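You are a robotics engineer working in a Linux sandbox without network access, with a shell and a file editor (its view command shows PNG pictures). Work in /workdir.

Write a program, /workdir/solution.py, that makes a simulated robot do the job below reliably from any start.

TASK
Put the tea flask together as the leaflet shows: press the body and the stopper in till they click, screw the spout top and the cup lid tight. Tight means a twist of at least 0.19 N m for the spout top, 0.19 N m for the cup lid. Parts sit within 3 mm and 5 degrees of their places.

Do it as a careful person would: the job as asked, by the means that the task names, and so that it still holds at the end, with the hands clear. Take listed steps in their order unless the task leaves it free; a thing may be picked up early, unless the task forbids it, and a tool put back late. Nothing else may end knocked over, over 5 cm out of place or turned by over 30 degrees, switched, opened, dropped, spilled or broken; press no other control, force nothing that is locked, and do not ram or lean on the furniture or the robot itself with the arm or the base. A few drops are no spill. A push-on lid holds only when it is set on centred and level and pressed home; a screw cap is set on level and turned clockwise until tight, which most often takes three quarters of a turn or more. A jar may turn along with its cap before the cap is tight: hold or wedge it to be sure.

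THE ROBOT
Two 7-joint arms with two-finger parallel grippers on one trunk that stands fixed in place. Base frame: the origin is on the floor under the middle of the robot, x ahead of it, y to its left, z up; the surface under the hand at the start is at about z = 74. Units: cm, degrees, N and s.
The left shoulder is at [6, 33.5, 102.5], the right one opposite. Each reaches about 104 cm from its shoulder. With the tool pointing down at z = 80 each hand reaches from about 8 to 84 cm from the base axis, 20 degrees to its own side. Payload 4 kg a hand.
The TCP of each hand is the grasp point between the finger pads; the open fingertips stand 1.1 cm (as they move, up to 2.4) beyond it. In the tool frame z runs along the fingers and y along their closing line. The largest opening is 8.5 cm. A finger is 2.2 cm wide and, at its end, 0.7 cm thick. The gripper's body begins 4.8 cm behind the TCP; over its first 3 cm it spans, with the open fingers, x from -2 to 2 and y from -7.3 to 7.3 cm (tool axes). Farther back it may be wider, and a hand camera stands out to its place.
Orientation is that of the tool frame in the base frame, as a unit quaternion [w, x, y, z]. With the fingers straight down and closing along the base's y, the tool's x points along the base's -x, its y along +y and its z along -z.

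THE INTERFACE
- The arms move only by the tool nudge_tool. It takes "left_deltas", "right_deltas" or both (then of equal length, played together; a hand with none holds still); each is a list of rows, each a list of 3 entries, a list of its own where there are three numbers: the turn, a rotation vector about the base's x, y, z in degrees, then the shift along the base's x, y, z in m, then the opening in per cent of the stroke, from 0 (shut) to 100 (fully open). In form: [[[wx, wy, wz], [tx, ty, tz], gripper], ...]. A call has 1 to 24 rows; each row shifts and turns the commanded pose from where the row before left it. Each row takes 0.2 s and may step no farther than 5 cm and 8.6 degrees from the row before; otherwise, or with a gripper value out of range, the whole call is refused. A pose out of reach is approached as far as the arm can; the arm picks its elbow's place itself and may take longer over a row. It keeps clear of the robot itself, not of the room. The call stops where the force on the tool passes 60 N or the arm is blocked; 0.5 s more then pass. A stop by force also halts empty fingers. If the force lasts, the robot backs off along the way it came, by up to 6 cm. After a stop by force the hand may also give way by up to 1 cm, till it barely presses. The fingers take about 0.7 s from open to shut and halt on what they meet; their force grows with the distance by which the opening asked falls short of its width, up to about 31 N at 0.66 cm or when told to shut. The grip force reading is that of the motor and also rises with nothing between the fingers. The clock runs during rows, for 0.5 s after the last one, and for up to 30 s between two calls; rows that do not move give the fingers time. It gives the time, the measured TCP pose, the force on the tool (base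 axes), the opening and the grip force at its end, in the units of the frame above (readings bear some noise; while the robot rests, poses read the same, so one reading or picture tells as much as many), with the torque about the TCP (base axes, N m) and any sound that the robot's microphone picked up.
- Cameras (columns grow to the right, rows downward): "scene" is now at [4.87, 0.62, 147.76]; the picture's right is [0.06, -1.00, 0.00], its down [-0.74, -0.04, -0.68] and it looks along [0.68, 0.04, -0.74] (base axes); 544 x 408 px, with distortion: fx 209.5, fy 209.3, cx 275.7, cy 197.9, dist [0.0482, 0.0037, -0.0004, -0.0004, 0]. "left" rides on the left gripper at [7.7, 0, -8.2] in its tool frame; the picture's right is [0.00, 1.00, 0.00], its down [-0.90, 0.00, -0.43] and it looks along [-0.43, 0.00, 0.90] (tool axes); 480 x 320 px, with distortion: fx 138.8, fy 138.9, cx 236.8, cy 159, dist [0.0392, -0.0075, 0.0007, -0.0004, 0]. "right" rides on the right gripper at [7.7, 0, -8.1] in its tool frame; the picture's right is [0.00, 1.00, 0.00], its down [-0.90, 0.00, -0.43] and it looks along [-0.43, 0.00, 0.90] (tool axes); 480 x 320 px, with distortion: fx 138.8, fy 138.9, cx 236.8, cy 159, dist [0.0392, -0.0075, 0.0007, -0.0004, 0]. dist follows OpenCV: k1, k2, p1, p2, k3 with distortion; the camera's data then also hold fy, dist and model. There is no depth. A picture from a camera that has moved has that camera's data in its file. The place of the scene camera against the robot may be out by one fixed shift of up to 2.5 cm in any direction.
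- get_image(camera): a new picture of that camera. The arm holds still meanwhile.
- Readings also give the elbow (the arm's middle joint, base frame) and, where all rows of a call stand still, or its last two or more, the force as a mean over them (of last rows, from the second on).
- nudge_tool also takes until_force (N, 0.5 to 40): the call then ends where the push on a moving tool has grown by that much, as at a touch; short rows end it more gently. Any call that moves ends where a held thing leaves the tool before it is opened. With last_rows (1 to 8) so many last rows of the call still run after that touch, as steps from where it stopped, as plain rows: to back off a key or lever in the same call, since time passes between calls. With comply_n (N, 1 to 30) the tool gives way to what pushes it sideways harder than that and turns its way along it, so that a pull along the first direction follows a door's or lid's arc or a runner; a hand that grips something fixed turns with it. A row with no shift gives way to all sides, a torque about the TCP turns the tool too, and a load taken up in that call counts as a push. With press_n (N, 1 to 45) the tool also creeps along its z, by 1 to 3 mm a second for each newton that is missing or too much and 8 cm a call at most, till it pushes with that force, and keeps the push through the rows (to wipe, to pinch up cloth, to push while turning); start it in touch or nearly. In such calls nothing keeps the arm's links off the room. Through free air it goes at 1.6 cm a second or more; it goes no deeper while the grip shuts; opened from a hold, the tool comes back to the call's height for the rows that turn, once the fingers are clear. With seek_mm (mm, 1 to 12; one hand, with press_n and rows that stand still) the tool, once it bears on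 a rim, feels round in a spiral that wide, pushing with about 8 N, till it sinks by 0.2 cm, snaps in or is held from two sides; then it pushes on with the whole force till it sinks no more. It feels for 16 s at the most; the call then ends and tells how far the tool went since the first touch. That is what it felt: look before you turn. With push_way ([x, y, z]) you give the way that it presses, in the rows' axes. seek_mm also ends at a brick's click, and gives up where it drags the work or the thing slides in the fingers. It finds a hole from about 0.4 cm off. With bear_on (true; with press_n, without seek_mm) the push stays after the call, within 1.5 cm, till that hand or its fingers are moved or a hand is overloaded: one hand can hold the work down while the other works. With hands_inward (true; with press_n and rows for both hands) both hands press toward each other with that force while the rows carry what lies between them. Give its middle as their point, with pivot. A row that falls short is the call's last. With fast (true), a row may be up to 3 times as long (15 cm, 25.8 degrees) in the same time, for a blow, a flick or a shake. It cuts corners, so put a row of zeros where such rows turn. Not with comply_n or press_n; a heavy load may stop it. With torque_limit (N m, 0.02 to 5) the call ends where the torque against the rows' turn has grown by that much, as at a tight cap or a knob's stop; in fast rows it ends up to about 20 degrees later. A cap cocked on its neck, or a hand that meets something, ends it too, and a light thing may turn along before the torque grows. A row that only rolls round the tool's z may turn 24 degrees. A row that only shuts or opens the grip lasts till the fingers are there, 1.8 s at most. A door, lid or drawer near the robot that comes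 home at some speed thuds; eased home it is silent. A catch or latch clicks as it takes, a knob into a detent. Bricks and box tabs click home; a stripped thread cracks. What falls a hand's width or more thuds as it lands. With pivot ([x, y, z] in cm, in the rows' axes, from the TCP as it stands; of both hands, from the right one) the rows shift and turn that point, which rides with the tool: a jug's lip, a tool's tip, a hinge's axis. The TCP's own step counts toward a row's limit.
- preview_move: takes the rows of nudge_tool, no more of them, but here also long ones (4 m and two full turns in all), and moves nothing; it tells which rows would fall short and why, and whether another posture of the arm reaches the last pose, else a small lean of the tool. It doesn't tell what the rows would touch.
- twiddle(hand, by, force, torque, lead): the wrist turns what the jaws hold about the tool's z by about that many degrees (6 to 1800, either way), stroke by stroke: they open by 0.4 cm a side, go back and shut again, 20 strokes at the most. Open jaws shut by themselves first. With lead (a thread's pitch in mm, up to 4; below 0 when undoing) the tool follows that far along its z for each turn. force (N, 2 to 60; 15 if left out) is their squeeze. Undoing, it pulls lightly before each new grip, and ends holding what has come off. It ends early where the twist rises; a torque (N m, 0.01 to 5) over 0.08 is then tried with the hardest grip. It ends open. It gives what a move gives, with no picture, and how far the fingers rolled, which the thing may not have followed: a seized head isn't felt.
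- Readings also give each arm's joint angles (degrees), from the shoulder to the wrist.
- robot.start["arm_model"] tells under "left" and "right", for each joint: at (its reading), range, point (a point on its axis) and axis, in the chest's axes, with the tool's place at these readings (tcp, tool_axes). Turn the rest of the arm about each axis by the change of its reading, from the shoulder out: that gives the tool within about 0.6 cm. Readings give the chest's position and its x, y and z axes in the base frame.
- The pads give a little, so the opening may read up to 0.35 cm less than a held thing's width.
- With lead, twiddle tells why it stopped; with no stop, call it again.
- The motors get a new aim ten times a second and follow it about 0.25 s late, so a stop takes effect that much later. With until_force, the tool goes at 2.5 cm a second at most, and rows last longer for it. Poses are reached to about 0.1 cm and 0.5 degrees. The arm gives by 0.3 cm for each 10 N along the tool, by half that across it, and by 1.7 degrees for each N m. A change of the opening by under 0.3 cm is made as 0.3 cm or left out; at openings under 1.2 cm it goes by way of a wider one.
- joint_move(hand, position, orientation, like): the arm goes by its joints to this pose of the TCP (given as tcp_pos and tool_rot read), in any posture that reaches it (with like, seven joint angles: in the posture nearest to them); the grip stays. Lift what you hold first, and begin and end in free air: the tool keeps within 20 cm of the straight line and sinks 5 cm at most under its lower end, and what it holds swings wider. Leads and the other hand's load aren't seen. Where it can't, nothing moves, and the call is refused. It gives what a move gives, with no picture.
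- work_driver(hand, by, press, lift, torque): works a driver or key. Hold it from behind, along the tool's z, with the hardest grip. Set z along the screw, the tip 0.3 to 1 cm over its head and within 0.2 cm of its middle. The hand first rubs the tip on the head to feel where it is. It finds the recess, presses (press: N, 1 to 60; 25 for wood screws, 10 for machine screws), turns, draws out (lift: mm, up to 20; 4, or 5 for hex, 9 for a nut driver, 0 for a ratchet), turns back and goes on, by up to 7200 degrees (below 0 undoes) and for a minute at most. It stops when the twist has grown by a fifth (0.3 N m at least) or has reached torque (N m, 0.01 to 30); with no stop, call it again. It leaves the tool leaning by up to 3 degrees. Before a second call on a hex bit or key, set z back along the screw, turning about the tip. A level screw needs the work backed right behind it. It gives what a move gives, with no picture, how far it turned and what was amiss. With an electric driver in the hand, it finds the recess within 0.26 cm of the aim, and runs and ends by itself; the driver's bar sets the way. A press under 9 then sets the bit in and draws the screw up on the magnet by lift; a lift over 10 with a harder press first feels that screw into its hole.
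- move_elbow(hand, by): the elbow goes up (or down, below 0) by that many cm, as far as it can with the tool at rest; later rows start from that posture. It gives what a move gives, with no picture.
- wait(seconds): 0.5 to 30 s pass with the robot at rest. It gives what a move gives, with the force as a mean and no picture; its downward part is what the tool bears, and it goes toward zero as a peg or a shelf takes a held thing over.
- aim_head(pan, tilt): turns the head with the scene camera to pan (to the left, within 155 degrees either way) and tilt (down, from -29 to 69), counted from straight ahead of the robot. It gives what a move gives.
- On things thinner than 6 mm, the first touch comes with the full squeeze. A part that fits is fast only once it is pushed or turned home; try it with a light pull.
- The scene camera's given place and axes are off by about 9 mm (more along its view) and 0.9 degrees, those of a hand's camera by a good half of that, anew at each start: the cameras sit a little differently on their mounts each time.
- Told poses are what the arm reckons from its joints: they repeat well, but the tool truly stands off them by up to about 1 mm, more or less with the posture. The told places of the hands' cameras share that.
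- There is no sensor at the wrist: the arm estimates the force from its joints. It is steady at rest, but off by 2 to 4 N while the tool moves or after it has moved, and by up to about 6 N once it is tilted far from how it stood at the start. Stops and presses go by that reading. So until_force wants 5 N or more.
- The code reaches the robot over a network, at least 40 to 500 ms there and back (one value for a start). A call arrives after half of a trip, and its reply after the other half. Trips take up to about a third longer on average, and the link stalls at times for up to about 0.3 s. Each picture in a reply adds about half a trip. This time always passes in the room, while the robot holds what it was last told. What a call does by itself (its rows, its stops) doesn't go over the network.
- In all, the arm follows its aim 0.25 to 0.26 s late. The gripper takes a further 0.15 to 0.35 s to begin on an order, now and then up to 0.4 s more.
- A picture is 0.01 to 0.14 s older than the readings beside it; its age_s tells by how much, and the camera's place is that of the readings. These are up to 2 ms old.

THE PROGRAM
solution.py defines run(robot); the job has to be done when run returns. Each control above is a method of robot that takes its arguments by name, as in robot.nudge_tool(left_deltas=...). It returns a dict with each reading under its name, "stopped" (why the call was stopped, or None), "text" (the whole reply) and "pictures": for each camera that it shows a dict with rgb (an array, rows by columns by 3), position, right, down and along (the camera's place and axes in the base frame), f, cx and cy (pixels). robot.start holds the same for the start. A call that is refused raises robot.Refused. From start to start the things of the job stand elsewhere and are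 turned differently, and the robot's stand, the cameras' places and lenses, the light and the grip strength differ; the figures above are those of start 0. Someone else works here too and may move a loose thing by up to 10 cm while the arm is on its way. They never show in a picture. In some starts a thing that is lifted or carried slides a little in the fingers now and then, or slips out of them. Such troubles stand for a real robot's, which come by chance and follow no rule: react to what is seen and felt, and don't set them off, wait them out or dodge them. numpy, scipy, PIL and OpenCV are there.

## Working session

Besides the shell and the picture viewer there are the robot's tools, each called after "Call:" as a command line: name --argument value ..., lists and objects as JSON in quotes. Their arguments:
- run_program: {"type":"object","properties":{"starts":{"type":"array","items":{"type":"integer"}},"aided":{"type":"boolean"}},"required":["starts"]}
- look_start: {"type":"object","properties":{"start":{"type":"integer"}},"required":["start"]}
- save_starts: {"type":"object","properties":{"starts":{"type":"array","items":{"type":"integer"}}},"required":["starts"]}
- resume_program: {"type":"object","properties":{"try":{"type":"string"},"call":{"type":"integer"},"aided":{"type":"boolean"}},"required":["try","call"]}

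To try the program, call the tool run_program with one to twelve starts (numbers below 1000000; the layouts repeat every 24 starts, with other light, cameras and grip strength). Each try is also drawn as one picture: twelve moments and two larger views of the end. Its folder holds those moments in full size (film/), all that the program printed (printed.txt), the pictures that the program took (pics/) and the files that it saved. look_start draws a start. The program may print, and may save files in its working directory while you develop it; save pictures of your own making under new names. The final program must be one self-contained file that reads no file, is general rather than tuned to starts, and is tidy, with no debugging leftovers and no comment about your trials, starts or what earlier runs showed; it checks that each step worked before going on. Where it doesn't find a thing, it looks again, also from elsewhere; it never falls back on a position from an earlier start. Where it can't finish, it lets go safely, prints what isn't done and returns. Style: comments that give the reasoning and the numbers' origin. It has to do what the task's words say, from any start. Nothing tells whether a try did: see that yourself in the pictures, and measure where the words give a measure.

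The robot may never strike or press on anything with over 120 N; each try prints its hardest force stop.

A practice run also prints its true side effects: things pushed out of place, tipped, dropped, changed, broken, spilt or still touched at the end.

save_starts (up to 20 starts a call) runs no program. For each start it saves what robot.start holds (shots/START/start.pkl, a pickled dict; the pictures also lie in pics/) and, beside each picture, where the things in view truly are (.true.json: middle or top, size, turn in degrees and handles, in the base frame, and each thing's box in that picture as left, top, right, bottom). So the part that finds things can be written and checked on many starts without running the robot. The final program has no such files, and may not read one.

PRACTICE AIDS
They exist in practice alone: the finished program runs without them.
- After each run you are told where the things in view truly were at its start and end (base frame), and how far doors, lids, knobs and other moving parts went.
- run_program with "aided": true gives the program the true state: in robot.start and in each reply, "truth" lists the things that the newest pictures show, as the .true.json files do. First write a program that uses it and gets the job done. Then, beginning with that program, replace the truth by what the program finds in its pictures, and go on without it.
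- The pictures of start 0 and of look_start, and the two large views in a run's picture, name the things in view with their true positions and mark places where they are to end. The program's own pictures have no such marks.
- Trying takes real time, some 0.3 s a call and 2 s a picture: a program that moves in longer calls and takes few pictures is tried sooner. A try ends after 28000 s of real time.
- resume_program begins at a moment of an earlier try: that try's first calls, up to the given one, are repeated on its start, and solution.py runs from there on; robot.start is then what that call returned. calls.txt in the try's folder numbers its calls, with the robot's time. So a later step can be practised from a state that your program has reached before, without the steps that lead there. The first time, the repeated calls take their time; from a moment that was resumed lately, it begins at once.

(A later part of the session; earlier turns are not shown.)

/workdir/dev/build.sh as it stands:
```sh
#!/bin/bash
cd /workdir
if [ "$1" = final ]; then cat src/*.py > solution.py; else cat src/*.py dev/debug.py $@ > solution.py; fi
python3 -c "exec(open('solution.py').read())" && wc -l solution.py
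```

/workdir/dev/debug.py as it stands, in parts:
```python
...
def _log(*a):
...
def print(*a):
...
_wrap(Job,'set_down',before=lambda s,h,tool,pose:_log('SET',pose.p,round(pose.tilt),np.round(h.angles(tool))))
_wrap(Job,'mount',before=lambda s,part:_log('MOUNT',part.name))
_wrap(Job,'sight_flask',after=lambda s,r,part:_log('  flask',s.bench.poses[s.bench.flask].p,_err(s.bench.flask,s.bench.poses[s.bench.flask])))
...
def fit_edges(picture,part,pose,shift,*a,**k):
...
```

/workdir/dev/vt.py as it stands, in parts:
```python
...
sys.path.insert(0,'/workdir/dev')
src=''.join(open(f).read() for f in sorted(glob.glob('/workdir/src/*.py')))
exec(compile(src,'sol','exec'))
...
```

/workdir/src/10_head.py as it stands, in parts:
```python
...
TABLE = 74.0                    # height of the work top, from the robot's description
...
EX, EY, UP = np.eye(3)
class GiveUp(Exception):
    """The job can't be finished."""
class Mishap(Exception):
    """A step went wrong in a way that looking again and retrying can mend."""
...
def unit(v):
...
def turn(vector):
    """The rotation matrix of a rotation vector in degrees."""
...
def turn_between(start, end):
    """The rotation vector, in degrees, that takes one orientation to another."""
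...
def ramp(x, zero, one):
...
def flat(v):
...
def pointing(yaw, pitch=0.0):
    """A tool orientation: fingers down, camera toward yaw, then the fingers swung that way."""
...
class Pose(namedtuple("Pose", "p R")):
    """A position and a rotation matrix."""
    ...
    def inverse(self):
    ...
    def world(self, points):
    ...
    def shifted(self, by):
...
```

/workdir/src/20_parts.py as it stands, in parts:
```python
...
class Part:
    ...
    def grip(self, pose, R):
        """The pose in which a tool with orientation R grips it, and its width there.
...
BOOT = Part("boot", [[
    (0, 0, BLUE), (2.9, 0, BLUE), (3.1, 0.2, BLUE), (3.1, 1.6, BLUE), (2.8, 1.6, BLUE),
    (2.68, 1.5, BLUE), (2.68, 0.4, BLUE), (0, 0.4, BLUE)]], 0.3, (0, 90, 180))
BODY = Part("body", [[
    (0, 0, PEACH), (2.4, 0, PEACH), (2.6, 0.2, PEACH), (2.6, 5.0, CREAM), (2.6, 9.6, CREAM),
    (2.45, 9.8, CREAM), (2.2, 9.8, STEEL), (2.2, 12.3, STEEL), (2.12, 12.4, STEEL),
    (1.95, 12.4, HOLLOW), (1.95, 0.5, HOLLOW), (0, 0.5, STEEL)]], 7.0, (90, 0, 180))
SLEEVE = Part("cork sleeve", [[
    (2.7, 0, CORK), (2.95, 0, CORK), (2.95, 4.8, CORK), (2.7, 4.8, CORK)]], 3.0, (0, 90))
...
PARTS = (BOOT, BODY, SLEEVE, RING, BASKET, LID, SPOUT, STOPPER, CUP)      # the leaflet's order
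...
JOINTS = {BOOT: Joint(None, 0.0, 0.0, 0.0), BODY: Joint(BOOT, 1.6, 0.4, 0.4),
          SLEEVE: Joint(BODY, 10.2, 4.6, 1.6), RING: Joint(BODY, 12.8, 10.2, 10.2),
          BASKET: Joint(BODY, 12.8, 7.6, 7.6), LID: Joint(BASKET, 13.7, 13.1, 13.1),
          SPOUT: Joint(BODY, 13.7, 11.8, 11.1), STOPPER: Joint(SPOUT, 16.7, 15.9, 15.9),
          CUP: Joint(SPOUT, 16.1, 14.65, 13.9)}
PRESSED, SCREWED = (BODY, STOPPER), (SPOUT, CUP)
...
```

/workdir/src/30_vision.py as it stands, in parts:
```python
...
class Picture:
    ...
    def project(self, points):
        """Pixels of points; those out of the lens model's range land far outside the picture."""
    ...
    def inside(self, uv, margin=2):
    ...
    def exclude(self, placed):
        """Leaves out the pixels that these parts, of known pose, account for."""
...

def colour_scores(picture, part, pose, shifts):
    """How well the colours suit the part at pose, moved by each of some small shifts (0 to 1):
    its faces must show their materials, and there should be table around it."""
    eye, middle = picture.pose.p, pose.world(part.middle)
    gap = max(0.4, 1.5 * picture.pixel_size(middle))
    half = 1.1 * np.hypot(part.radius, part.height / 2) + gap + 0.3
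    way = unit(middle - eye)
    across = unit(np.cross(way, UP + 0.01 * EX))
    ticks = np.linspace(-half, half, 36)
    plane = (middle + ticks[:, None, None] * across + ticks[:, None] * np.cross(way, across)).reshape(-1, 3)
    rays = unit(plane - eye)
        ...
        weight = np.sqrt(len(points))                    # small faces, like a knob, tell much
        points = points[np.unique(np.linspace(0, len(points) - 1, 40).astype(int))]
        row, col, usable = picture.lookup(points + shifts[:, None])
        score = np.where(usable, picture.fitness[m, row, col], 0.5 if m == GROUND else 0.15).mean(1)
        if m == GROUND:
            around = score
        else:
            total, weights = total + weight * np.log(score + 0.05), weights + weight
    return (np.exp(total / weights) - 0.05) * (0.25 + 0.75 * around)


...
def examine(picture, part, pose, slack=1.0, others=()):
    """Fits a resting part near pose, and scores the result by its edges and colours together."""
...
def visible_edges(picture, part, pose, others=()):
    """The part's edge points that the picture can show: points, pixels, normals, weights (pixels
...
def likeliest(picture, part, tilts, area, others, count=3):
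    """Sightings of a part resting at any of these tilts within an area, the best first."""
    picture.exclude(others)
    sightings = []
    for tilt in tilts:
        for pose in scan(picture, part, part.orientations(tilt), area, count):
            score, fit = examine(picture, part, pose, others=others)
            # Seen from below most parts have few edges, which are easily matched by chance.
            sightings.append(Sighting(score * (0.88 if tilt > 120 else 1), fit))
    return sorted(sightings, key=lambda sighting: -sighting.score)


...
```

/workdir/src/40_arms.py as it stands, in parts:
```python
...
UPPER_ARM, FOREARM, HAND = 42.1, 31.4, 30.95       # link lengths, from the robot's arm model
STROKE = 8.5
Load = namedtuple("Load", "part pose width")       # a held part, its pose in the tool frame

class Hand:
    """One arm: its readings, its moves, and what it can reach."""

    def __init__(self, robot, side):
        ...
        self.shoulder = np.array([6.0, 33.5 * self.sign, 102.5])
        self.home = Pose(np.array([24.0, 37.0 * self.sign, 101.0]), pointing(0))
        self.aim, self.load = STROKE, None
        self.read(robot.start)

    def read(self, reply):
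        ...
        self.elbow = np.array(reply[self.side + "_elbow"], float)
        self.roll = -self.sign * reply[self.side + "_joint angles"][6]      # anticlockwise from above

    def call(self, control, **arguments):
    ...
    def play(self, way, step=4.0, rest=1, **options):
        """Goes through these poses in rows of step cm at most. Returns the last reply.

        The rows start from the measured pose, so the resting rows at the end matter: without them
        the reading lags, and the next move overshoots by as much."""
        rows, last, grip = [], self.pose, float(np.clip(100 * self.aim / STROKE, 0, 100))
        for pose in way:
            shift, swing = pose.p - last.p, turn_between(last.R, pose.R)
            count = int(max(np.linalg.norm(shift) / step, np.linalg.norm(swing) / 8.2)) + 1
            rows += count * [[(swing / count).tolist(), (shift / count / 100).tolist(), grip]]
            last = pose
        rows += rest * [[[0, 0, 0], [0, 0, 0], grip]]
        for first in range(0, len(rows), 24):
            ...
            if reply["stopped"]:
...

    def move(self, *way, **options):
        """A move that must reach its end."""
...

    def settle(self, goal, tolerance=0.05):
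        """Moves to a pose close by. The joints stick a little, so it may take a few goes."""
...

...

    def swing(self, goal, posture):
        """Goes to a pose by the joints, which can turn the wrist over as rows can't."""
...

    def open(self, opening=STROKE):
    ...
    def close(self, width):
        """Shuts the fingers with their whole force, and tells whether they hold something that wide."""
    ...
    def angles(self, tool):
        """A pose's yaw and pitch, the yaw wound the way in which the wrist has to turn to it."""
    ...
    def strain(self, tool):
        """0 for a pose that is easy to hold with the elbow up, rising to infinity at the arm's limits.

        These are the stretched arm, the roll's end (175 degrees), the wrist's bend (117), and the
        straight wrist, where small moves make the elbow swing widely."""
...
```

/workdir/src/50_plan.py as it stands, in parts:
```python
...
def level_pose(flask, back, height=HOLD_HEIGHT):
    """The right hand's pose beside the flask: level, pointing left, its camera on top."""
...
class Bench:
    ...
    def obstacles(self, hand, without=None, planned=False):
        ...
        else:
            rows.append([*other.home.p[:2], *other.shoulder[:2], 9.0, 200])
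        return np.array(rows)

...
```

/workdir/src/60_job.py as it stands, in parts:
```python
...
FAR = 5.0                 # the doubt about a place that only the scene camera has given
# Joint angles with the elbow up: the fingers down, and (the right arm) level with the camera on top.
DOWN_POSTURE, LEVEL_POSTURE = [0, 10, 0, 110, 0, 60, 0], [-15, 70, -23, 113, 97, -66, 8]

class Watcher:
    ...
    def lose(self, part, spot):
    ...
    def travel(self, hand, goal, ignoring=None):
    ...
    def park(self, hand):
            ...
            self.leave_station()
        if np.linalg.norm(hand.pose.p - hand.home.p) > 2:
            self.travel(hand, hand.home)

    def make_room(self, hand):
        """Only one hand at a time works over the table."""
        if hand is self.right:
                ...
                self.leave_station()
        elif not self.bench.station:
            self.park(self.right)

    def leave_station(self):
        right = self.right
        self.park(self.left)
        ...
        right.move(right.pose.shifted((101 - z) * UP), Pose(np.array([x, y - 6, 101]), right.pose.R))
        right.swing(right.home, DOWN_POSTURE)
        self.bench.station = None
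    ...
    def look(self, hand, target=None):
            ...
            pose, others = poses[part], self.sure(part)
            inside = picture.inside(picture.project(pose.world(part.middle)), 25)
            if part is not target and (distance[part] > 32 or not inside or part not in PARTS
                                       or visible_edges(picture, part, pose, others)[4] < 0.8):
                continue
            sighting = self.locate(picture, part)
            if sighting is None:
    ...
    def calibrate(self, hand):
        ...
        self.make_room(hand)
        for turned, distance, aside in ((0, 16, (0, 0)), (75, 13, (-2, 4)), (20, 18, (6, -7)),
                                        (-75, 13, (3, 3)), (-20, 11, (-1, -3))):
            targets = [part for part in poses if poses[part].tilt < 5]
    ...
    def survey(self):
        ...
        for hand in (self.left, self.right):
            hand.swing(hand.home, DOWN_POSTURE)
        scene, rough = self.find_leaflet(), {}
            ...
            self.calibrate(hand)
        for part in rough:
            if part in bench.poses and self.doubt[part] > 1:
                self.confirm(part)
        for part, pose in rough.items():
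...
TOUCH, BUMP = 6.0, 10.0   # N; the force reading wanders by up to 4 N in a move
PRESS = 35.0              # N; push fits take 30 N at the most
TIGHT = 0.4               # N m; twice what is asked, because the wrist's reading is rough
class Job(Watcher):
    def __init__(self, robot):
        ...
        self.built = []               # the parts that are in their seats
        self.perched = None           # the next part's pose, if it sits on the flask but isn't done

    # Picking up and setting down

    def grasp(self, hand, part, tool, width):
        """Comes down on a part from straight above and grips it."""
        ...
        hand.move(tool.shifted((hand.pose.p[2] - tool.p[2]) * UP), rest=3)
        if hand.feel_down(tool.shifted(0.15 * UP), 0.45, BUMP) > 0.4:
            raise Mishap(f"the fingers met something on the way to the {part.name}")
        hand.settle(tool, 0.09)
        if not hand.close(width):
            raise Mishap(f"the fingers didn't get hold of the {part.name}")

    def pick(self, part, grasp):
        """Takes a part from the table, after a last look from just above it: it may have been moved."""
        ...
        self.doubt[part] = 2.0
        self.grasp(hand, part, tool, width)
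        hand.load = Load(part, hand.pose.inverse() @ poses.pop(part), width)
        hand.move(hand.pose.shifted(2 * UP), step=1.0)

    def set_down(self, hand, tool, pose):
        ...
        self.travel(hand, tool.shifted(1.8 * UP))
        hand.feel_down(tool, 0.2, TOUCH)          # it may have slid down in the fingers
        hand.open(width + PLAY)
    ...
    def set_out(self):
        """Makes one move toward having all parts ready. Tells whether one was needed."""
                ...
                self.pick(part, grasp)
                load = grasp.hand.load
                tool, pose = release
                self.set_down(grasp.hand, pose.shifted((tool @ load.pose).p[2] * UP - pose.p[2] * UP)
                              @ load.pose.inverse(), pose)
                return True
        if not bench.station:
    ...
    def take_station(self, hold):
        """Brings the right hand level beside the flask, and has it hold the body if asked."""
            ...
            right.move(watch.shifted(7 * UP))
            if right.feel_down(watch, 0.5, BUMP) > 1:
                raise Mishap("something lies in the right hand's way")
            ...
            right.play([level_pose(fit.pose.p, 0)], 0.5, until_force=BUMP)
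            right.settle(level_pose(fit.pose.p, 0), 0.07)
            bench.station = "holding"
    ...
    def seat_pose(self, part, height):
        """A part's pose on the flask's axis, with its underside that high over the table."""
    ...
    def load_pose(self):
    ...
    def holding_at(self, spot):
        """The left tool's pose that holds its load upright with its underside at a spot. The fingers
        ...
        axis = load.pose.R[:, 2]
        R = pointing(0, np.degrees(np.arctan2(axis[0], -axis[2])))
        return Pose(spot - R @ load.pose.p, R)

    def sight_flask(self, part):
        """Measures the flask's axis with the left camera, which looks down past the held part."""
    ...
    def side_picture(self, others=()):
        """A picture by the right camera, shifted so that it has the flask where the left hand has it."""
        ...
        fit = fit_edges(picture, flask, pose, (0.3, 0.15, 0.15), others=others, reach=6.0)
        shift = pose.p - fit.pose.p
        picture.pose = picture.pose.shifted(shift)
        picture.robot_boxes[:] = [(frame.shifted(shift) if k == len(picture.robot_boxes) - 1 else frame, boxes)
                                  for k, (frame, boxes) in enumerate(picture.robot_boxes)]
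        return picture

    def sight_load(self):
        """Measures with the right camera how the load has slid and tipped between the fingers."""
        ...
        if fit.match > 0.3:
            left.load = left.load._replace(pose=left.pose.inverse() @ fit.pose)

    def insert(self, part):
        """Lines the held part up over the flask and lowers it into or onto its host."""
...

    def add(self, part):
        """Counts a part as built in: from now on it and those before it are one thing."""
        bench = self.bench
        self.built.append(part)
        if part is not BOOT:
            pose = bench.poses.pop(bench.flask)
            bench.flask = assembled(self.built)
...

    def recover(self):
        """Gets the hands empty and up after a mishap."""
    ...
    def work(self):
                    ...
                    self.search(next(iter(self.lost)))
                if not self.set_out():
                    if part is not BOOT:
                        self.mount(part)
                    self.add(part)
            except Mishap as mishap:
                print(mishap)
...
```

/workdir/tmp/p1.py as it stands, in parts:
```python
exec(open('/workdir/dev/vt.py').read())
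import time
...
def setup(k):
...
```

View /workdir/tmp/a.png

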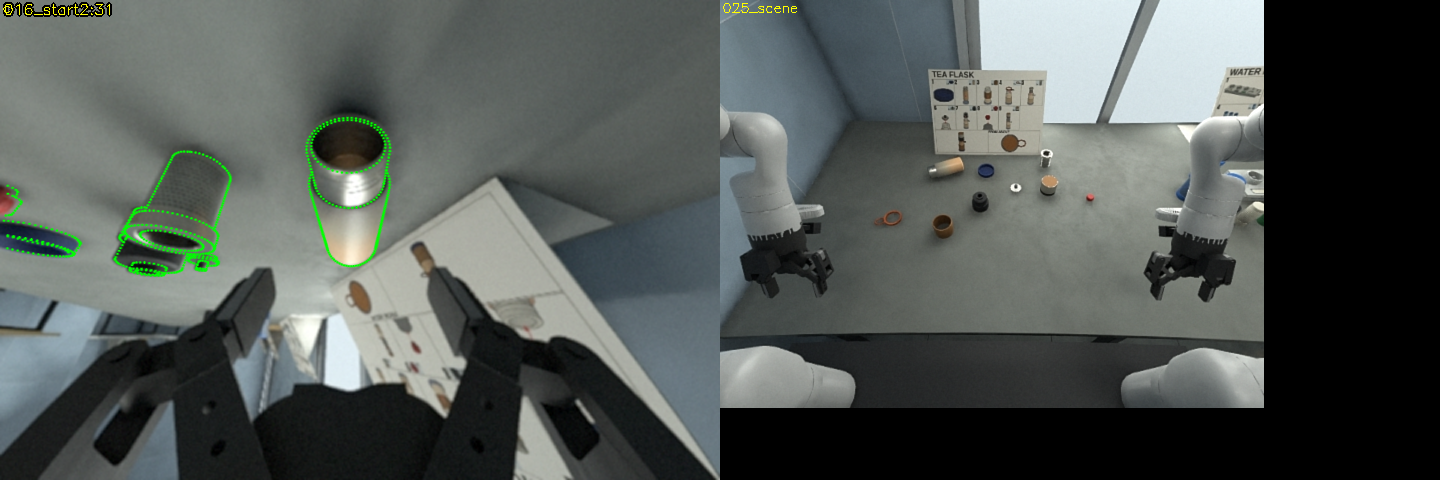

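```bash
cd /workdir; cat > dev/ed.py <<'EOF'
def sub(f,*pairs):
    f='/workdir/src/'+f+'.py' if '/' not in f else f
    s=open(f).read()
    for a,b in zip(pairs[::2],pairs[1::2]):
        assert s.count(a)==1,(f,s.count(a),a[:70])
        s=s.replace(a,b)
    open(f,'w').write(s)
def between(f,a,b,new):
    f='/workdir/src/'+f+'.py' if '/' not in f else f
    s=open(f).read(); assert s.count(a)==1,(f,s.count(a),a)
    i=s.index(a); j=s.index(b,i+1) if b else len(s)
    open(f,'w').write(s[:i]+new+s[j:])
EOF
python3 - <<'EOF'
import sys; sys.path.insert(0,'/workdir/dev')
from ed import *
sub('40_arms',
'''        self.home = Pose(np.array([24.0, 37.0 * self.sign, 101.0]), pointing(0))
''','''        # At home the fingers lean back, out of the head's view, while the upper arm still leans
        # forward: where that stands upright the shoulder may flip over.
        self.home = Pose(np.array([22.5, 39.0 * self.sign, 91.0]), pointing(0, -30))
''',
'''        self.roll = -self.sign * reply[self.side + "_joint angles"][6]      # anticlockwise from above
''','''        angles = reply[self.side + "_joint angles"]
        self.swivel = abs(angles[2])                 # of the elbow, out of the upright
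        self.roll = -self.sign * angles[6]           # anticlockwise, seen from above
''',
'''        the reading lags, and the next move overshoots by as much."""''',
'''        the reading lags, and the next move overshoots by as much. The arm's aim moves in whole
        millimetres, and turns by no less than about half a degree."""''',
'''            shift, swing = pose.p - last.p, turn_between(last.R, pose.R)
''','''            shift, swing = np.round(pose.p - last.p, 1), turn_between(last.R, pose.R)
            swing *= np.linalg.norm(swing) > 0.4
''',
'''            last = pose
''','''            last = Pose(last.p + shift, turn(swing) @ last.R)
''')
between('40_arms','    def settle(','    def swing(','''    def settle(self, goal):
        """Moves to a pose close by, as nearly as the arm can."""
        for _ in range(3):
            if (np.abs(self.pose.p - goal.p).max() < 0.065
                    and np.linalg.norm(turn_between(self.pose.R, goal.R)) < 0.7):
                break
            self.move(goal, step=2.0)

    def feel_down(self, depth, step, force):
        """Goes straight down that far, or till it is pushed back with a force. Returns what is left."""
        goal = self.pose.shifted(-depth * UP)
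        self.play([goal], step, until_force=force)
        return self.pose.p[2] - goal.p[2]

''')
between('40_arms','        These are the stretched arm',None,'''        These are the stretched arm, the upright upper arm, the roll's end (175 degrees), the wrist's
        bend (117), and the straight wrist, where small moves make the elbow swing widely."""
        z = tool.R[:, 2]
        reach = tool.p - HAND * z - self.shoulder
        span = np.linalg.norm(reach)
        if not 27 < span < UPPER_ARM + FOREARM - 1.2:
            return np.inf
        way, along = reach / span, (FOREARM ** 2 - UPPER_ARM ** 2 + span ** 2) / (2 * span)
        upward = unit(UP - way[2] * way)
        forearm = along * way - np.sqrt(FOREARM ** 2 - along ** 2) * upward
        upper, forearm = reach - forearm, unit(forearm)
        hinge = unit(np.cross(forearm, z))
        bend, twist = np.degrees(np.arccos(np.clip([forearm @ z, hinge @ np.cross(upward, way)], -1, 1)))
        roll = np.degrees(np.arctan2(np.cross(tool.R[:, 1], hinge) @ z, -hinge @ tool.R[:, 1]))
        if not 10 < bend < 110 or abs(roll) > 152 or twist > 125 or upper[:2] @ unit(way[:2]) < 4:
            return np.inf
        # The arm spares its wrist a far clockwise roll by swinging its elbow to the left: to the wall.
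        if self.side == "left" and (upper[1] > 6 or roll > 80 + 35 * ramp(upper[1], -8, -20)):
            return np.inf
        return ramp(bend, 28, 10) + ramp(abs(roll), 60, 152) + ramp(twist, 60, 125) + ramp(span, 69, 73)


''')
sub('50_plan',
'''            rows.append([*other.home.p[:2], *other.shoulder[:2], 9.0, 200])
''','''            x, y, _ = other.home.p               # its knuckles, and its wrist ahead of them
            rows += [[x + 2, y, *other.shoulder[:2], 8.0, 200], [x, y, x + 15, y, 5.5, 200]]
''')
sub('30_vision',
'''def colour_scores(picture, part, pose, shifts):
    """How well the colours suit the part at pose, moved by each of some small shifts (0 to 1):
    its faces must show their materials, and there should be table around it."""''',
'''def colour_scores(picture, part, pose, shifts, ground=0.75):
    """How well the colours suit the part at pose, moved by each of some small shifts (0 to 1):
    its faces must show their materials, and ground is the share that rests on table around it."""''',
"(0.25 + 0.75 * around)","(1 - ground + ground * around)")
sub('60_job',
"DOWN_POSTURE, LEVEL_POSTURE = [0, 10, 0, 110, 0, 60, 0], [-15, 70, -23, 113, 97, -66, 8]","HOME_POSTURE, LEVEL_POSTURE = [-9, 18, 0, 124, 0, 68, 9], [-25, 55, -10, 110, 105, -85, -15]",
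"# Joint angles with the elbow up: the fingers down, and (the right arm) level with the camera on top.","# Joint angles with the elbow up: at home, and (the right arm) level with the camera on top.",
'''        if np.linalg.norm(hand.pose.p - hand.home.p) > 2:
            self.travel(hand, hand.home)
''','''        if np.linalg.norm(hand.pose.p - hand.home.p) > 2:
            self.travel(hand, hand.home)
        if hand.swivel > 30:
            hand.swing(hand.home, HOME_POSTURE)
''',
'''        elif not self.bench.station:
            self.park(self.right)
''','''        elif not self.bench.station:
            self.park(self.right)
        if hand.swivel > 80:
            self.park(hand)
''',
"right.swing(right.home, DOWN_POSTURE)","right.swing(right.home, HOME_POSTURE)",
"hand.swing(hand.home, DOWN_POSTURE)","hand.swing(hand.home, HOME_POSTURE)",
'''        picture.exclude(others)
        best = examine(picture, part, pose, others=others)
''','''        distance = np.linalg.norm(pose.p - picture.pose.p)
        picture.exclude([other for other in others if np.linalg.norm(other[1].p - picture.pose.p) < distance])
        best = examine(picture, part, pose, others=others)
''',
'''            inside = picture.inside(picture.project(pose.world(part.middle)), 25)
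            if part is not target and (distance[part] > 32 or not inside or part not in PARTS
                                       or visible_edges(picture, part, pose, others)[4] < 0.8):
                continue
''','''            plain = (part in PARTS and distance[part] < min(32, 1.6 * (picture.pose.p[2] - TABLE))
                     and picture.inside(picture.project(pose.world(part.middle)), 25)
                     and visible_edges(picture, part, pose, others)[4] > 0.8)
            if not plain and part is not target:
                continue
''',
'''((0, 16, (0, 0)), (75, 13, (-2, 4)), (20, 18, (6, -7)),
                                        (-75, 13, (3, 3)), (-20, 11, (-1, -3))):''',
'''((0, 16, (0, 0)), (75, 10, (-1, 3)), (20, 15, (6, -7)),
                                        (-70, 8, (3, 2)), (-20, 7, (0, -1))):''',
'''        for part in rough:
            if part in bench.poses and self.doubt[part] > 1:
''','''        for part in sorted(rough, key=lambda part: -rough[part].p[1]):
            if part in bench.poses and self.doubt[part] > 1:
''',
'''        if hand.feel_down(tool.shifted(0.15 * UP), 0.45, BUMP) > 0.4:
            raise Mishap(f"the fingers met something on the way to the {part.name}")
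        hand.settle(tool, 0.09)
        if not hand.close(width):
            raise Mishap(f"the fingers didn't get hold of the {part.name}")
''','''        if hand.feel_down(hand.pose.p[2] - tool.p[2], 0.45, BUMP) > 0.4:
            raise Mishap(f"the fingers met something on the way to the {part.name}")
        if np.abs(hand.pose.p - tool.p).max() > 0.12:
            hand.settle(tool)
        if not hand.close(width):
            raise Mishap(f"the fingers didn't get hold of the {part.name}")
        hand.load = Load(part, centred(hand.pose.inverse() @ pose), width)
''',
"def grasp(self, hand, part, tool, width):","def grasp(self, hand, part, pose, tool, width):",
'''        self.grasp(hand, part, tool, width)
        hand.load = Load(part, hand.pose.inverse() @ poses.pop(part), width)
''','''        self.grasp(hand, part, pose, tool, width)
        del poses[part]
''',
"        hand.feel_down(tool, 0.2, TOUCH)          # it may have slid down in the fingers","        hand.feel_down(hand.pose.p[2] - tool.p[2], 0.2, TOUCH)      # it may have slid down a little",
'''                load = grasp.hand.load
                tool, pose = release
                self.set_down(grasp.hand, pose.shifted((tool @ load.pose).p[2] * UP - pose.p[2] * UP)
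                              @ load.pose.inverse(), pose)
''','''                self.set_down(grasp.hand, *release)
''',
"if right.feel_down(watch, 0.5, BUMP) > 1:","if right.feel_down(7, 0.5, BUMP) > 1:",
"right.settle(level_pose(fit.pose.p, 0), 0.07)","right.settle(level_pose(fit.pose.p, 0))",
'''        R = pointing(0, np.degrees(np.arctan2(axis[0], -axis[2])))
''','''        R = pointing(0, np.degrees(np.arctan2(axis[0], -axis[2])))
        if np.linalg.norm(turn_between(self.left.pose.R, R)) < 1.0:
            R = self.left.pose.R
''',
'''        shift = pose.p - fit.pose.p
        picture.pose = picture.pose.shifted(shift)
        picture.robot_boxes[:] = [(frame.shifted(shift) if k == len(picture.robot_boxes) - 1 else frame, boxes)
                                  for k, (frame, boxes) in enumerate(picture.robot_boxes)]
''','''        picture.pose = picture.pose.shifted(pose.p - fit.pose.p)
''',
"left.load._replace(pose=left.pose.inverse() @ fit.pose)","left.load._replace(pose=centred(left.pose.inverse() @ fit.pose))",
)
sub('40_arms','''

class Hand:''','''

def centred(pose):
    """A pose in the tool frame as the closed fingers leave it: its axis midway between them."""
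    x, _, z = pose.R[:, 2]
    swing = np.degrees(np.cross(pose.R[:, 2], unit(np.array([x, 0, z]))))
    return Pose(pose.p * [1, 0, 1], turn(swing) @ pose.R)


class Hand:''')
between('60_job','    def insert(','    def add(','''    def height(self):
        return self.load_pose().p[2] - TABLE

    def insert(self, part):
        """Lines the held part up over the flask and lowers it a little way into or onto its host."""
        left, joint, flask = self.left, JOINTS[part], self.bench.flask
        above, ready = flask.height + 1.3, joint.mouth + 0.35
        self.travel(left, self.holding_at(self.seat_pose(part, above).p - (part.radius + 3.2) * EX), flask)
        self.sight_flask(part)
        left.move(self.holding_at(self.seat_pose(part, above).p), step=2.0)
        self.sight_load()
        # x is measured against the flask itself, so where the part catches, y is tried on both sides.
        for offset in (0, 0.1, -0.1, 0.2, -0.2):
            left.settle(self.holding_at(self.seat_pose(part, self.height()).p + offset * EY))
            if left.feel_down(self.height() - ready, 0.3, BUMP) > 0.4:
                raise Mishap(f"the {part.name} met the flask too soon")
            for _ in range(3):
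                self.sight_load()
                before = left.pose.p
                left.settle(self.holding_at(self.seat_pose(part, ready).p + offset * EY))
                if np.linalg.norm(left.pose.p - before) < 0.25:
                    break
            if left.feel_down(0.9, 0.08, TOUCH) < 0.3:
                return
            left.move(left.pose.shifted(0.7 * UP), step=0.5)
        raise Mishap(f"the {part.name} doesn't go in")

    def press_home(self, part):
        """The arm gives by 0.3 cm for each 10 N, so it is aimed well past the seat."""
        for _ in range(2):
            reply = self.left.play([self.left.pose.shifted(-2.2 * UP)], 0.12, until_force=PRESS)
            if "heard" in reply["text"]:
                return
            self.left.move(self.left.pose.shifted(0.2 * UP))
        if self.height() > JOINTS[part].seat + 0.3:
            raise Mishap(f"the {part.name} didn't click")

    def screw_tight(self, part, tool):
        """Turns a cap that sits on its thread, gripping it anew on the flask's axis."""
        self.left.settle(tool)
        for _ in range(3):
            reply = self.left.call("twiddle", hand="left", by=900, force=25, torque=TIGHT, lead=3.5)
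            if "rose to the torque" in (reply["stopped"] or ""):
                self.tight.add(part)
                return
        raise Mishap(f"the {part.name} doesn't get tight")

    def withdraw(self, part):
        left = self.left
        left.open(part.width(part.reach, np.inf) + 1.4)
        left.move(left.pose.shifted(1.5 * UP), step=0.6, rest=0)
        left.move(left.pose.shifted(7 * UP), step=2.0)

    def find_on_flask(self, part):
        """The part's pose if the right camera shows it on the flask, in its seat or higher up."""
        flask, joint = self.bench.flask, JOINTS[part]
        below = [(flask, self.bench.poses[flask])]
        picture = self.side_picture([(part, self.seat_pose(part, joint.seat))])
        best = (0.4, None)
        for height in np.arange(joint.seat, joint.mouth + 0.5, 0.4):
            fit = fit_edges(picture, part, self.seat_pose(part, height), (0.15, 0.05, 0.25), (0, 3, 0), below)
            score = fit.match - 0.1 * (height > joint.seat)
            if score > best[0]:
                best = (score, fit.pose)
        return best[1]

    def is_seated(self, part, pose):
        """The task allows 3 mm and 5 degrees."""
        return (pose.tilt < 4 and (part in self.tight or part not in SCREWED)
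                and np.linalg.norm(pose.p - self.seat_pose(part, JOINTS[part].seat).p) < 0.27)

    def search(self, part):
        """A part that went missing over the flask may well be on it."""
        spot, flask = self.lost[part], self.bench.poses.get(self.bench.flask)
        if (self.bench.station and part is PARTS[len(self.built)] and flask is not None
                and spot is not None and flat(spot - flask.p) < 4):
            self.perched = self.find_on_flask(part)
            if self.perched:
                del self.lost[part]
                return
        super().search(part)

    def mount(self, part):
        """Brings a part to the flask, or takes it where it sits on it, and makes it fast."""
        bench, left, joint = self.bench, self.left, JOINTS[part]
        pose, self.perched = self.perched, None
        try:
            if pose is None:
                self.take_station(hold=part not in (BODY, SLEEVE))
                grasps = bench.grasps(left, part, bench.poses[part], [0])
                if not grasps:
                    raise Mishap(f"the {part.name} is hemmed in")
                self.pick(part, grasps[0])
                self.insert(part)
            else:
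                self.regrip(part, pose)
            if left.load:
                left.feel_down(self.height() - joint.stop + 0.1, 0.2, TOUCH)
            if part in PRESSED:
                self.press_home(part)
            if part in SCREWED:
                tool, width = part.grip(self.seat_pose(part, joint.stop), pointing(0))
                left.open(width + 0.8)            # the cap levels itself on its thread
                self.screw_tight(part, tool)
            self.withdraw(part)
        finally:
            if part not in bench.poses and left.load is None:
                self.lose(part, bench.site)

    def regrip(self, part, pose):
        """Grips a part that sits on the flask; one that is cocked or still on the rim is set on anew."""
        left, joint = self.left, JOINTS[part]
        height = max(pose.p[2] - TABLE, joint.stop)
        tool, width = part.grip(Pose(np.array([*pose.p[:2], TABLE + height]), np.eye(3)), pointing(0))
        left.aim = STROKE
        self.travel(left, tool.shifted((part.height - part.reach + 2) * UP), self.bench.flask)
        self.grasp(left, part, pose, tool, width)
        if pose.tilt > 4 or height > joint.mouth - 0.3:
            left.move(left.pose.shifted((self.bench.flask.height + 1.3 - height) * UP), step=0.5)
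            self.insert(part)

''')
sub('60_job',
'''        self.perched = None           # the next part's pose, if it sits on the flask but isn't done
''','''        self.perched = None           # the next part's pose while it sits on the flask
        self.tight = set()            # the caps that have withstood the full twist
''',
'''                if not self.set_out():
                    if part is not BOOT:
                        self.mount(part)
                    self.add(part)
''','''                if self.perched and self.is_seated(part, self.perched):
                    self.add(part)
                elif self.perched or not self.set_out():
                    self.attempt(part)
''',
'''        self.built.append(part)
''','''        self.built.append(part)
        self.perched, self.attempts = None, 0
''',
'''    def recover(self):''','''    def attempt(self, part):
        self.attempts += 1
        if part is BOOT:
            self.add(part)
        elif self.attempts > 8:
            raise GiveUp(f"the {part.name} won't take its seat")
        else:
            self.mount(part)

    def recover(self):''',
'''        self.tight = set() ''','''        self.attempts = 0             # at mounting it
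        self.tight = set() ''')
sub('/workdir/dev/debug.py',"_log('MOUNT',part.name))","_log('MOUNT',part.name,s.perched and s.perched.p))")
EOF
dev/build.sh; (OMP_NUM_THREADS=1 timeout 500 python3 tmp/p2.py 0 > tmp/o0 2>&1 &  OMP_NUM_THREADS=1 timeout 500 python3 tmp/p2.py 1 > tmp/o1 2>&1; wait); cat tmp/o0 tmp/o1 | sed -E 's/^([0-9]+ [0-9]+).*( [^ ]+ [^ ]+ [^ ]+)$/\1 \2/' | head -30; grep -c STUCK tmp/o0 tmp/o1; python3 -c "
exec(open('tmp/p1.py').read())
B,_=setup(0); h=B.left
for y in (-100,-60,60,100): print(y,h.strain(Pose(np.array([60,33.5,78]),pointing(y))))
print(h.strain(h.home),B.right.strain(B.right.home))"
```

```text
1815 solution.py
0 2  lidR0>60,-8 bootL0>43,-5 bodyL52>64,24
2 2  lidR0>42,25 bootR15>43,-5 bodyL-38>64,25
4 2  lidR0>58,-6 bootL-0>43,-5 bodyL-30>56,19
6 2  lidR15>56,28 bootR0>43,-5 bodyL-38>66,32
8 2  pperR0>58,-8 bootL0>43,-5 bodyL-38>66,31
10 2  lidR15>51,31 bootR15>43,-5 bodyR-30>56,1
12 2  bootL-0>43,-5 bodyL35>38,-20t90 bodyR-30>51,31
14 2 sketL0>51,13  lidR-0>40,13 bodyL-30>62,16 pperR0>45,6  lidR0>40,24 bootR-0>43,-5
16 3  bootR-0>43,-5 bodyR35>45,-28t90 bodyR-30>54,30
18 2  bootR15>43,-5 bodyL0>45,31t90 bodyL-30>51,31
20 2  lidR15>68,2 bootR0>43,-5 bodyL-30>66,32
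22 2  lidR-15>52,25 bootL0>43,-5 bodyL-38>64,26
1 3  bootR-0>43,-5 bodyL0>52,33t90 bodyL-30>57,31
3 2  bootL15>43,-5 bodyL35>38,-20t90 bodyR-30>50,28
5 2  bootL-0>43,-5 bodyL-0>38,35t90 bodyL-30>51,36
7 1  lidR0>45,16 bootR0>43,-5 bodyL-30>60,34
9 2  bootL15>43,-5 bodyL-0>44,34t90 bodyL-30>51,34
11 5  bootL-0>43,-5 bodyL0>71,25t90 bodyL-30>64,28
13 2  bootR-0>43,-5 bodyL0>57,-8t90 bodyR-30>58,-9
15 2  lidR0>42,7 bootR15>43,-5 bodyL-38>63,16
17 2  lidR-0>39,25 bootR0>43,-5 bodyL-30>54,30
19 3  bootL0>43,-5 bodyL0>38,-22t90 bodyR-30>52,18
21 2  pperR0>39,6 bootR0>43,-5 bodyR-30>63,4
23 2  lidR0>66,-0 bootL0>43,-5 bodyR52>54,2
tmp/o0:0
tmp/o1:0
-100 inf
-60 0.0
60 0.0
100 0.43478260869565216
0.0 0.0
```

```bash
cd /workdir; dev/build.sh; ls runs | tail -4; grep -n "def search\|def mount\|def regrip\|def attempt" solution.py
```

```text
1815 solution.py
016_start2
016_start7
017_start2
018_start2
1344:    def search_near(self, part, spot):
1360:    def search(self, part):
1619:    def search(self, part):
1630:    def mount(self, part):
1657:    def regrip(self, part, pose):
1680:    def attempt(self, part):
```

Call:
run_program --starts '[7,2,4,5]' --aided true

```text
start 7: the program ran to its end; ended at 901 s after 563 calls; force stops 0; side effects: fl body is still touched; picture: runs/019_start7/film.png
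truly, at the start (base frame, cm): flask boot middle [72.6, -19.4, 74.8], turned 106.0 degrees; cork sleeve middle [75.3, 31.8, 76.4], turned 22.0 degrees; carry ring middle [67.3, 19.3, 74.4], turned 112.0 degrees; tea basket middle [66.5, 9.1, 77.0], turned -74.0 degrees; strainer lid middle [55.8, 18.4, 75.0], turned 69.0 degrees; flask body middle [59.4, 33.7, 76.6], turned -83.0 degrees; spout top middle [55.9, 1.6, 76.8], turned -166.0 degrees; stopper middle [69.6, -11.9, 75.0], turned 131.0 degrees; cup lid middle [66.1, -4.5, 76.4], turned 133.0 degrees
truly, at the end (base frame, cm): flask boot middle [42.5, -4.1, 75.3], turned 139.0 degrees; cork sleeve middle [42.6, -4.7, 78.4], turned 23.0 degrees; carry ring middle [48.0, 28.5, 74.4], turned 162.0 degrees; tea basket middle [66.5, 9.1, 77.0], turned -74.0 degrees; strainer lid middle [55.8, 18.4, 75.0], turned 69.0 degrees; flask body middle [42.5, -5.1, 81.0], turned -78.0 degrees; spout top middle [55.9, 1.6, 76.8], turned -166.0 degrees; stopper middle [47.8, 7.0, 75.0], turned 163.0 degrees; cup lid middle [45.0, 16.0, 76.4], turned 155.0 degrees; leaflet middle [91.6, 11.3, 87.3], turned -89.0 degrees
284 the left arm fell short: None
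387 the carry ring doesn't go in
454 the carry ring doesn't go in
519 the carry ring doesn't go in
586 the carry ring doesn't go in
652 the carry ring doesn't go in
738 the carry ring doesn't go in
812 the carry ring doesn't go in
887 the carry ring doesn't go in
901 stopped: the carry ring won't take its seat; not done: carry ring, tea basket, strainer lid, spout top, stopper, cup lid
cpu 46 pics 117 calls 563

start 2: the program ran to its end; ended at 702 s after 288 calls; force stops 0; side effects: none; picture: runs/019_start2/film.png
truly, at the start (base frame, cm): flask boot middle [72.9, 2.5, 74.8], turned 90.0 degrees; cork sleeve middle [47.1, 15.0, 76.4], turned 176.0 degrees; carry ring middle [51.0, 33.6, 74.4], turned 109.0 degrees; tea basket middle [77.0, -19.9, 77.0], turned -64.0 degrees; strainer lid middle [64.6, -8.3, 75.0], turned 34.0 degrees; flask body middle [72.4, 17.4, 76.6], turned 110.0 degrees; spout top middle [57.0, 4.0, 76.8], turned -41.0 degrees; stopper middle [60.0, -33.6, 75.0], turned 36.0 degrees; cup lid middle [64.3, -19.8, 76.4], turned 88.0 degrees
truly, at the end (base frame, cm): flask boot middle [43.1, -5.1, 74.8], turned 135.0 degrees; cork sleeve middle [43.1, -5.1, 78.0], turned -162.0 degrees; carry ring middle [41.7, -4.8, 84.6], turned 168.0 degrees; tea basket middle [43.2, -5.1, 84.7], turned -11.0 degrees; strainer lid middle [43.2, -5.5, 87.6], turned 81.0 degrees; flask body middle [43.1, -5.1, 80.6], turned -101.0 degrees; spout top middle [57.0, 4.0, 76.8], turned -41.0 degrees; stopper middle [45.0, 5.5, 75.0], turned 81.0 degrees; cup lid middle [42.0, 25.0, 76.4], turned 113.0 degrees
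190 the tea basket slipped out of the fingers
376 the left arm fell short: None
517 the strainer lid slipped out of the fingers
702 stopped: the strainer lid can't be found; not done: strainer lid, spout top, stopper, cup lid
cpu 85 pics 78 calls 288

start 4: the program ran to its end; ended at 1102 s after 463 calls; force stops 0; side effects: none; picture: runs/019_start4/film.png
truly, at the start (base frame, cm): flask boot middle [60.5, 5.6, 74.8], turned 75.0 degrees; cork sleeve middle [59.3, 40.4, 76.4], turned -79.0 degrees; carry ring middle [72.1, 7.4, 74.4], turned -123.0 degrees; tea basket middle [71.3, -5.2, 77.0], turned -70.0 degrees; strainer lid middle [56.1, -24.1, 75.0], turned -63.0 degrees; flask body middle [56.2, 18.9, 76.6], turned 14.0 degrees; spout top middle [66.8, 28.4, 76.8], turned 82.0 degrees; stopper middle [38.6, 4.7, 75.0], turned -123.0 degrees; cup lid middle [61.5, -12.1, 76.4], turned 24.0 degrees; leaflet middle [90.6, 16.7, 87.3], turned -92.0 degrees
truly, at the end (base frame, cm): flask boot middle [42.0, -2.8, 74.8], turned 65.0 degrees; cork sleeve middle [43.2, -4.5, 78.6], turned -165.0 degrees; carry ring middle [44.5, -10.9, 78.9], turned -149.0 degrees; flask body middle [43.9, -6.6, 78.2], turned -165.0 degrees; spout top middle [46.3, -13.4, 77.3], turned 17.0 degrees; stopper middle [47.3, -16.2, 76.9], turned -166.0 degrees; cup lid middle [47.1, -15.7, 77.0], turned 15.0 degrees
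315 the left arm fell short: None
723 the tea basket isn't where it was
741 the tea basket isn't where it was
983 the left arm fell short: None
1102 the flask is together
cpu 88 pics 110 calls 463

start 5: the program ran to its end; ended at 582 s after 240 calls; force stops 0; side effects: none; picture: runs/019_start5/film.png
truly, at the start (base frame, cm): flask boot middle [60.6, -4.9, 74.8], turned 123.0 degrees; cork sleeve middle [50.7, -3.2, 76.4], turned -74.0 degrees; carry ring middle [74.5, 18.8, 74.4], turned 55.0 degrees; tea basket middle [70.0, -11.2, 77.0], turned 148.0 degrees; strainer lid middle [54.6, -14.9, 75.0], turned -1.0 degrees; flask body middle [59.6, 14.6, 76.6], turned 14.0 degrees; spout top middle [52.0, -23.3, 76.8], turned -71.0 degrees; stopper middle [65.9, 3.0, 75.0], turned 23.0 degrees; cup lid middle [64.8, -24.7, 76.4], turned 107.0 degrees; leaflet middle [92.1, -8.1, 87.3], turned -90.0 degrees
truly, at the end (base frame, cm): flask boot middle [38.9, -8.1, 77.1], turned 120.0 degrees; cork sleeve middle [55.5, 1.1, 76.4], turned -98.0 degrees; carry ring middle [74.5, 18.8, 74.4], turned 55.0 degrees; tea basket middle [39.1, 16.0, 77.0], turned -177.0 degrees; strainer lid middle [54.6, -14.9, 75.0], turned -1.0 degrees; flask body middle [33.9, -10.9, 76.8], turned 110.0 degrees; spout top middle [45.0, 6.9, 76.8], turned -14.0 degrees; stopper middle [65.9, 3.0, 75.0], turned 23.0 degrees; cup lid middle [49.5, 20.5, 76.4], turned -169.0 degrees; leaflet middle [92.1, -8.1, 87.3], turned -90.0 degrees
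195 the cork sleeve isn't where it was
251 the body isn't where it was
360 the left arm fell short: None
380 the flask isn't where it was
461 the flask isn't where it was
581 stopped: the flask can't be found; not done: cork sleeve, carry ring, tea basket, strainer lid, spout top, stopper, cup lid
cpu 42 pics 67 calls 240
```

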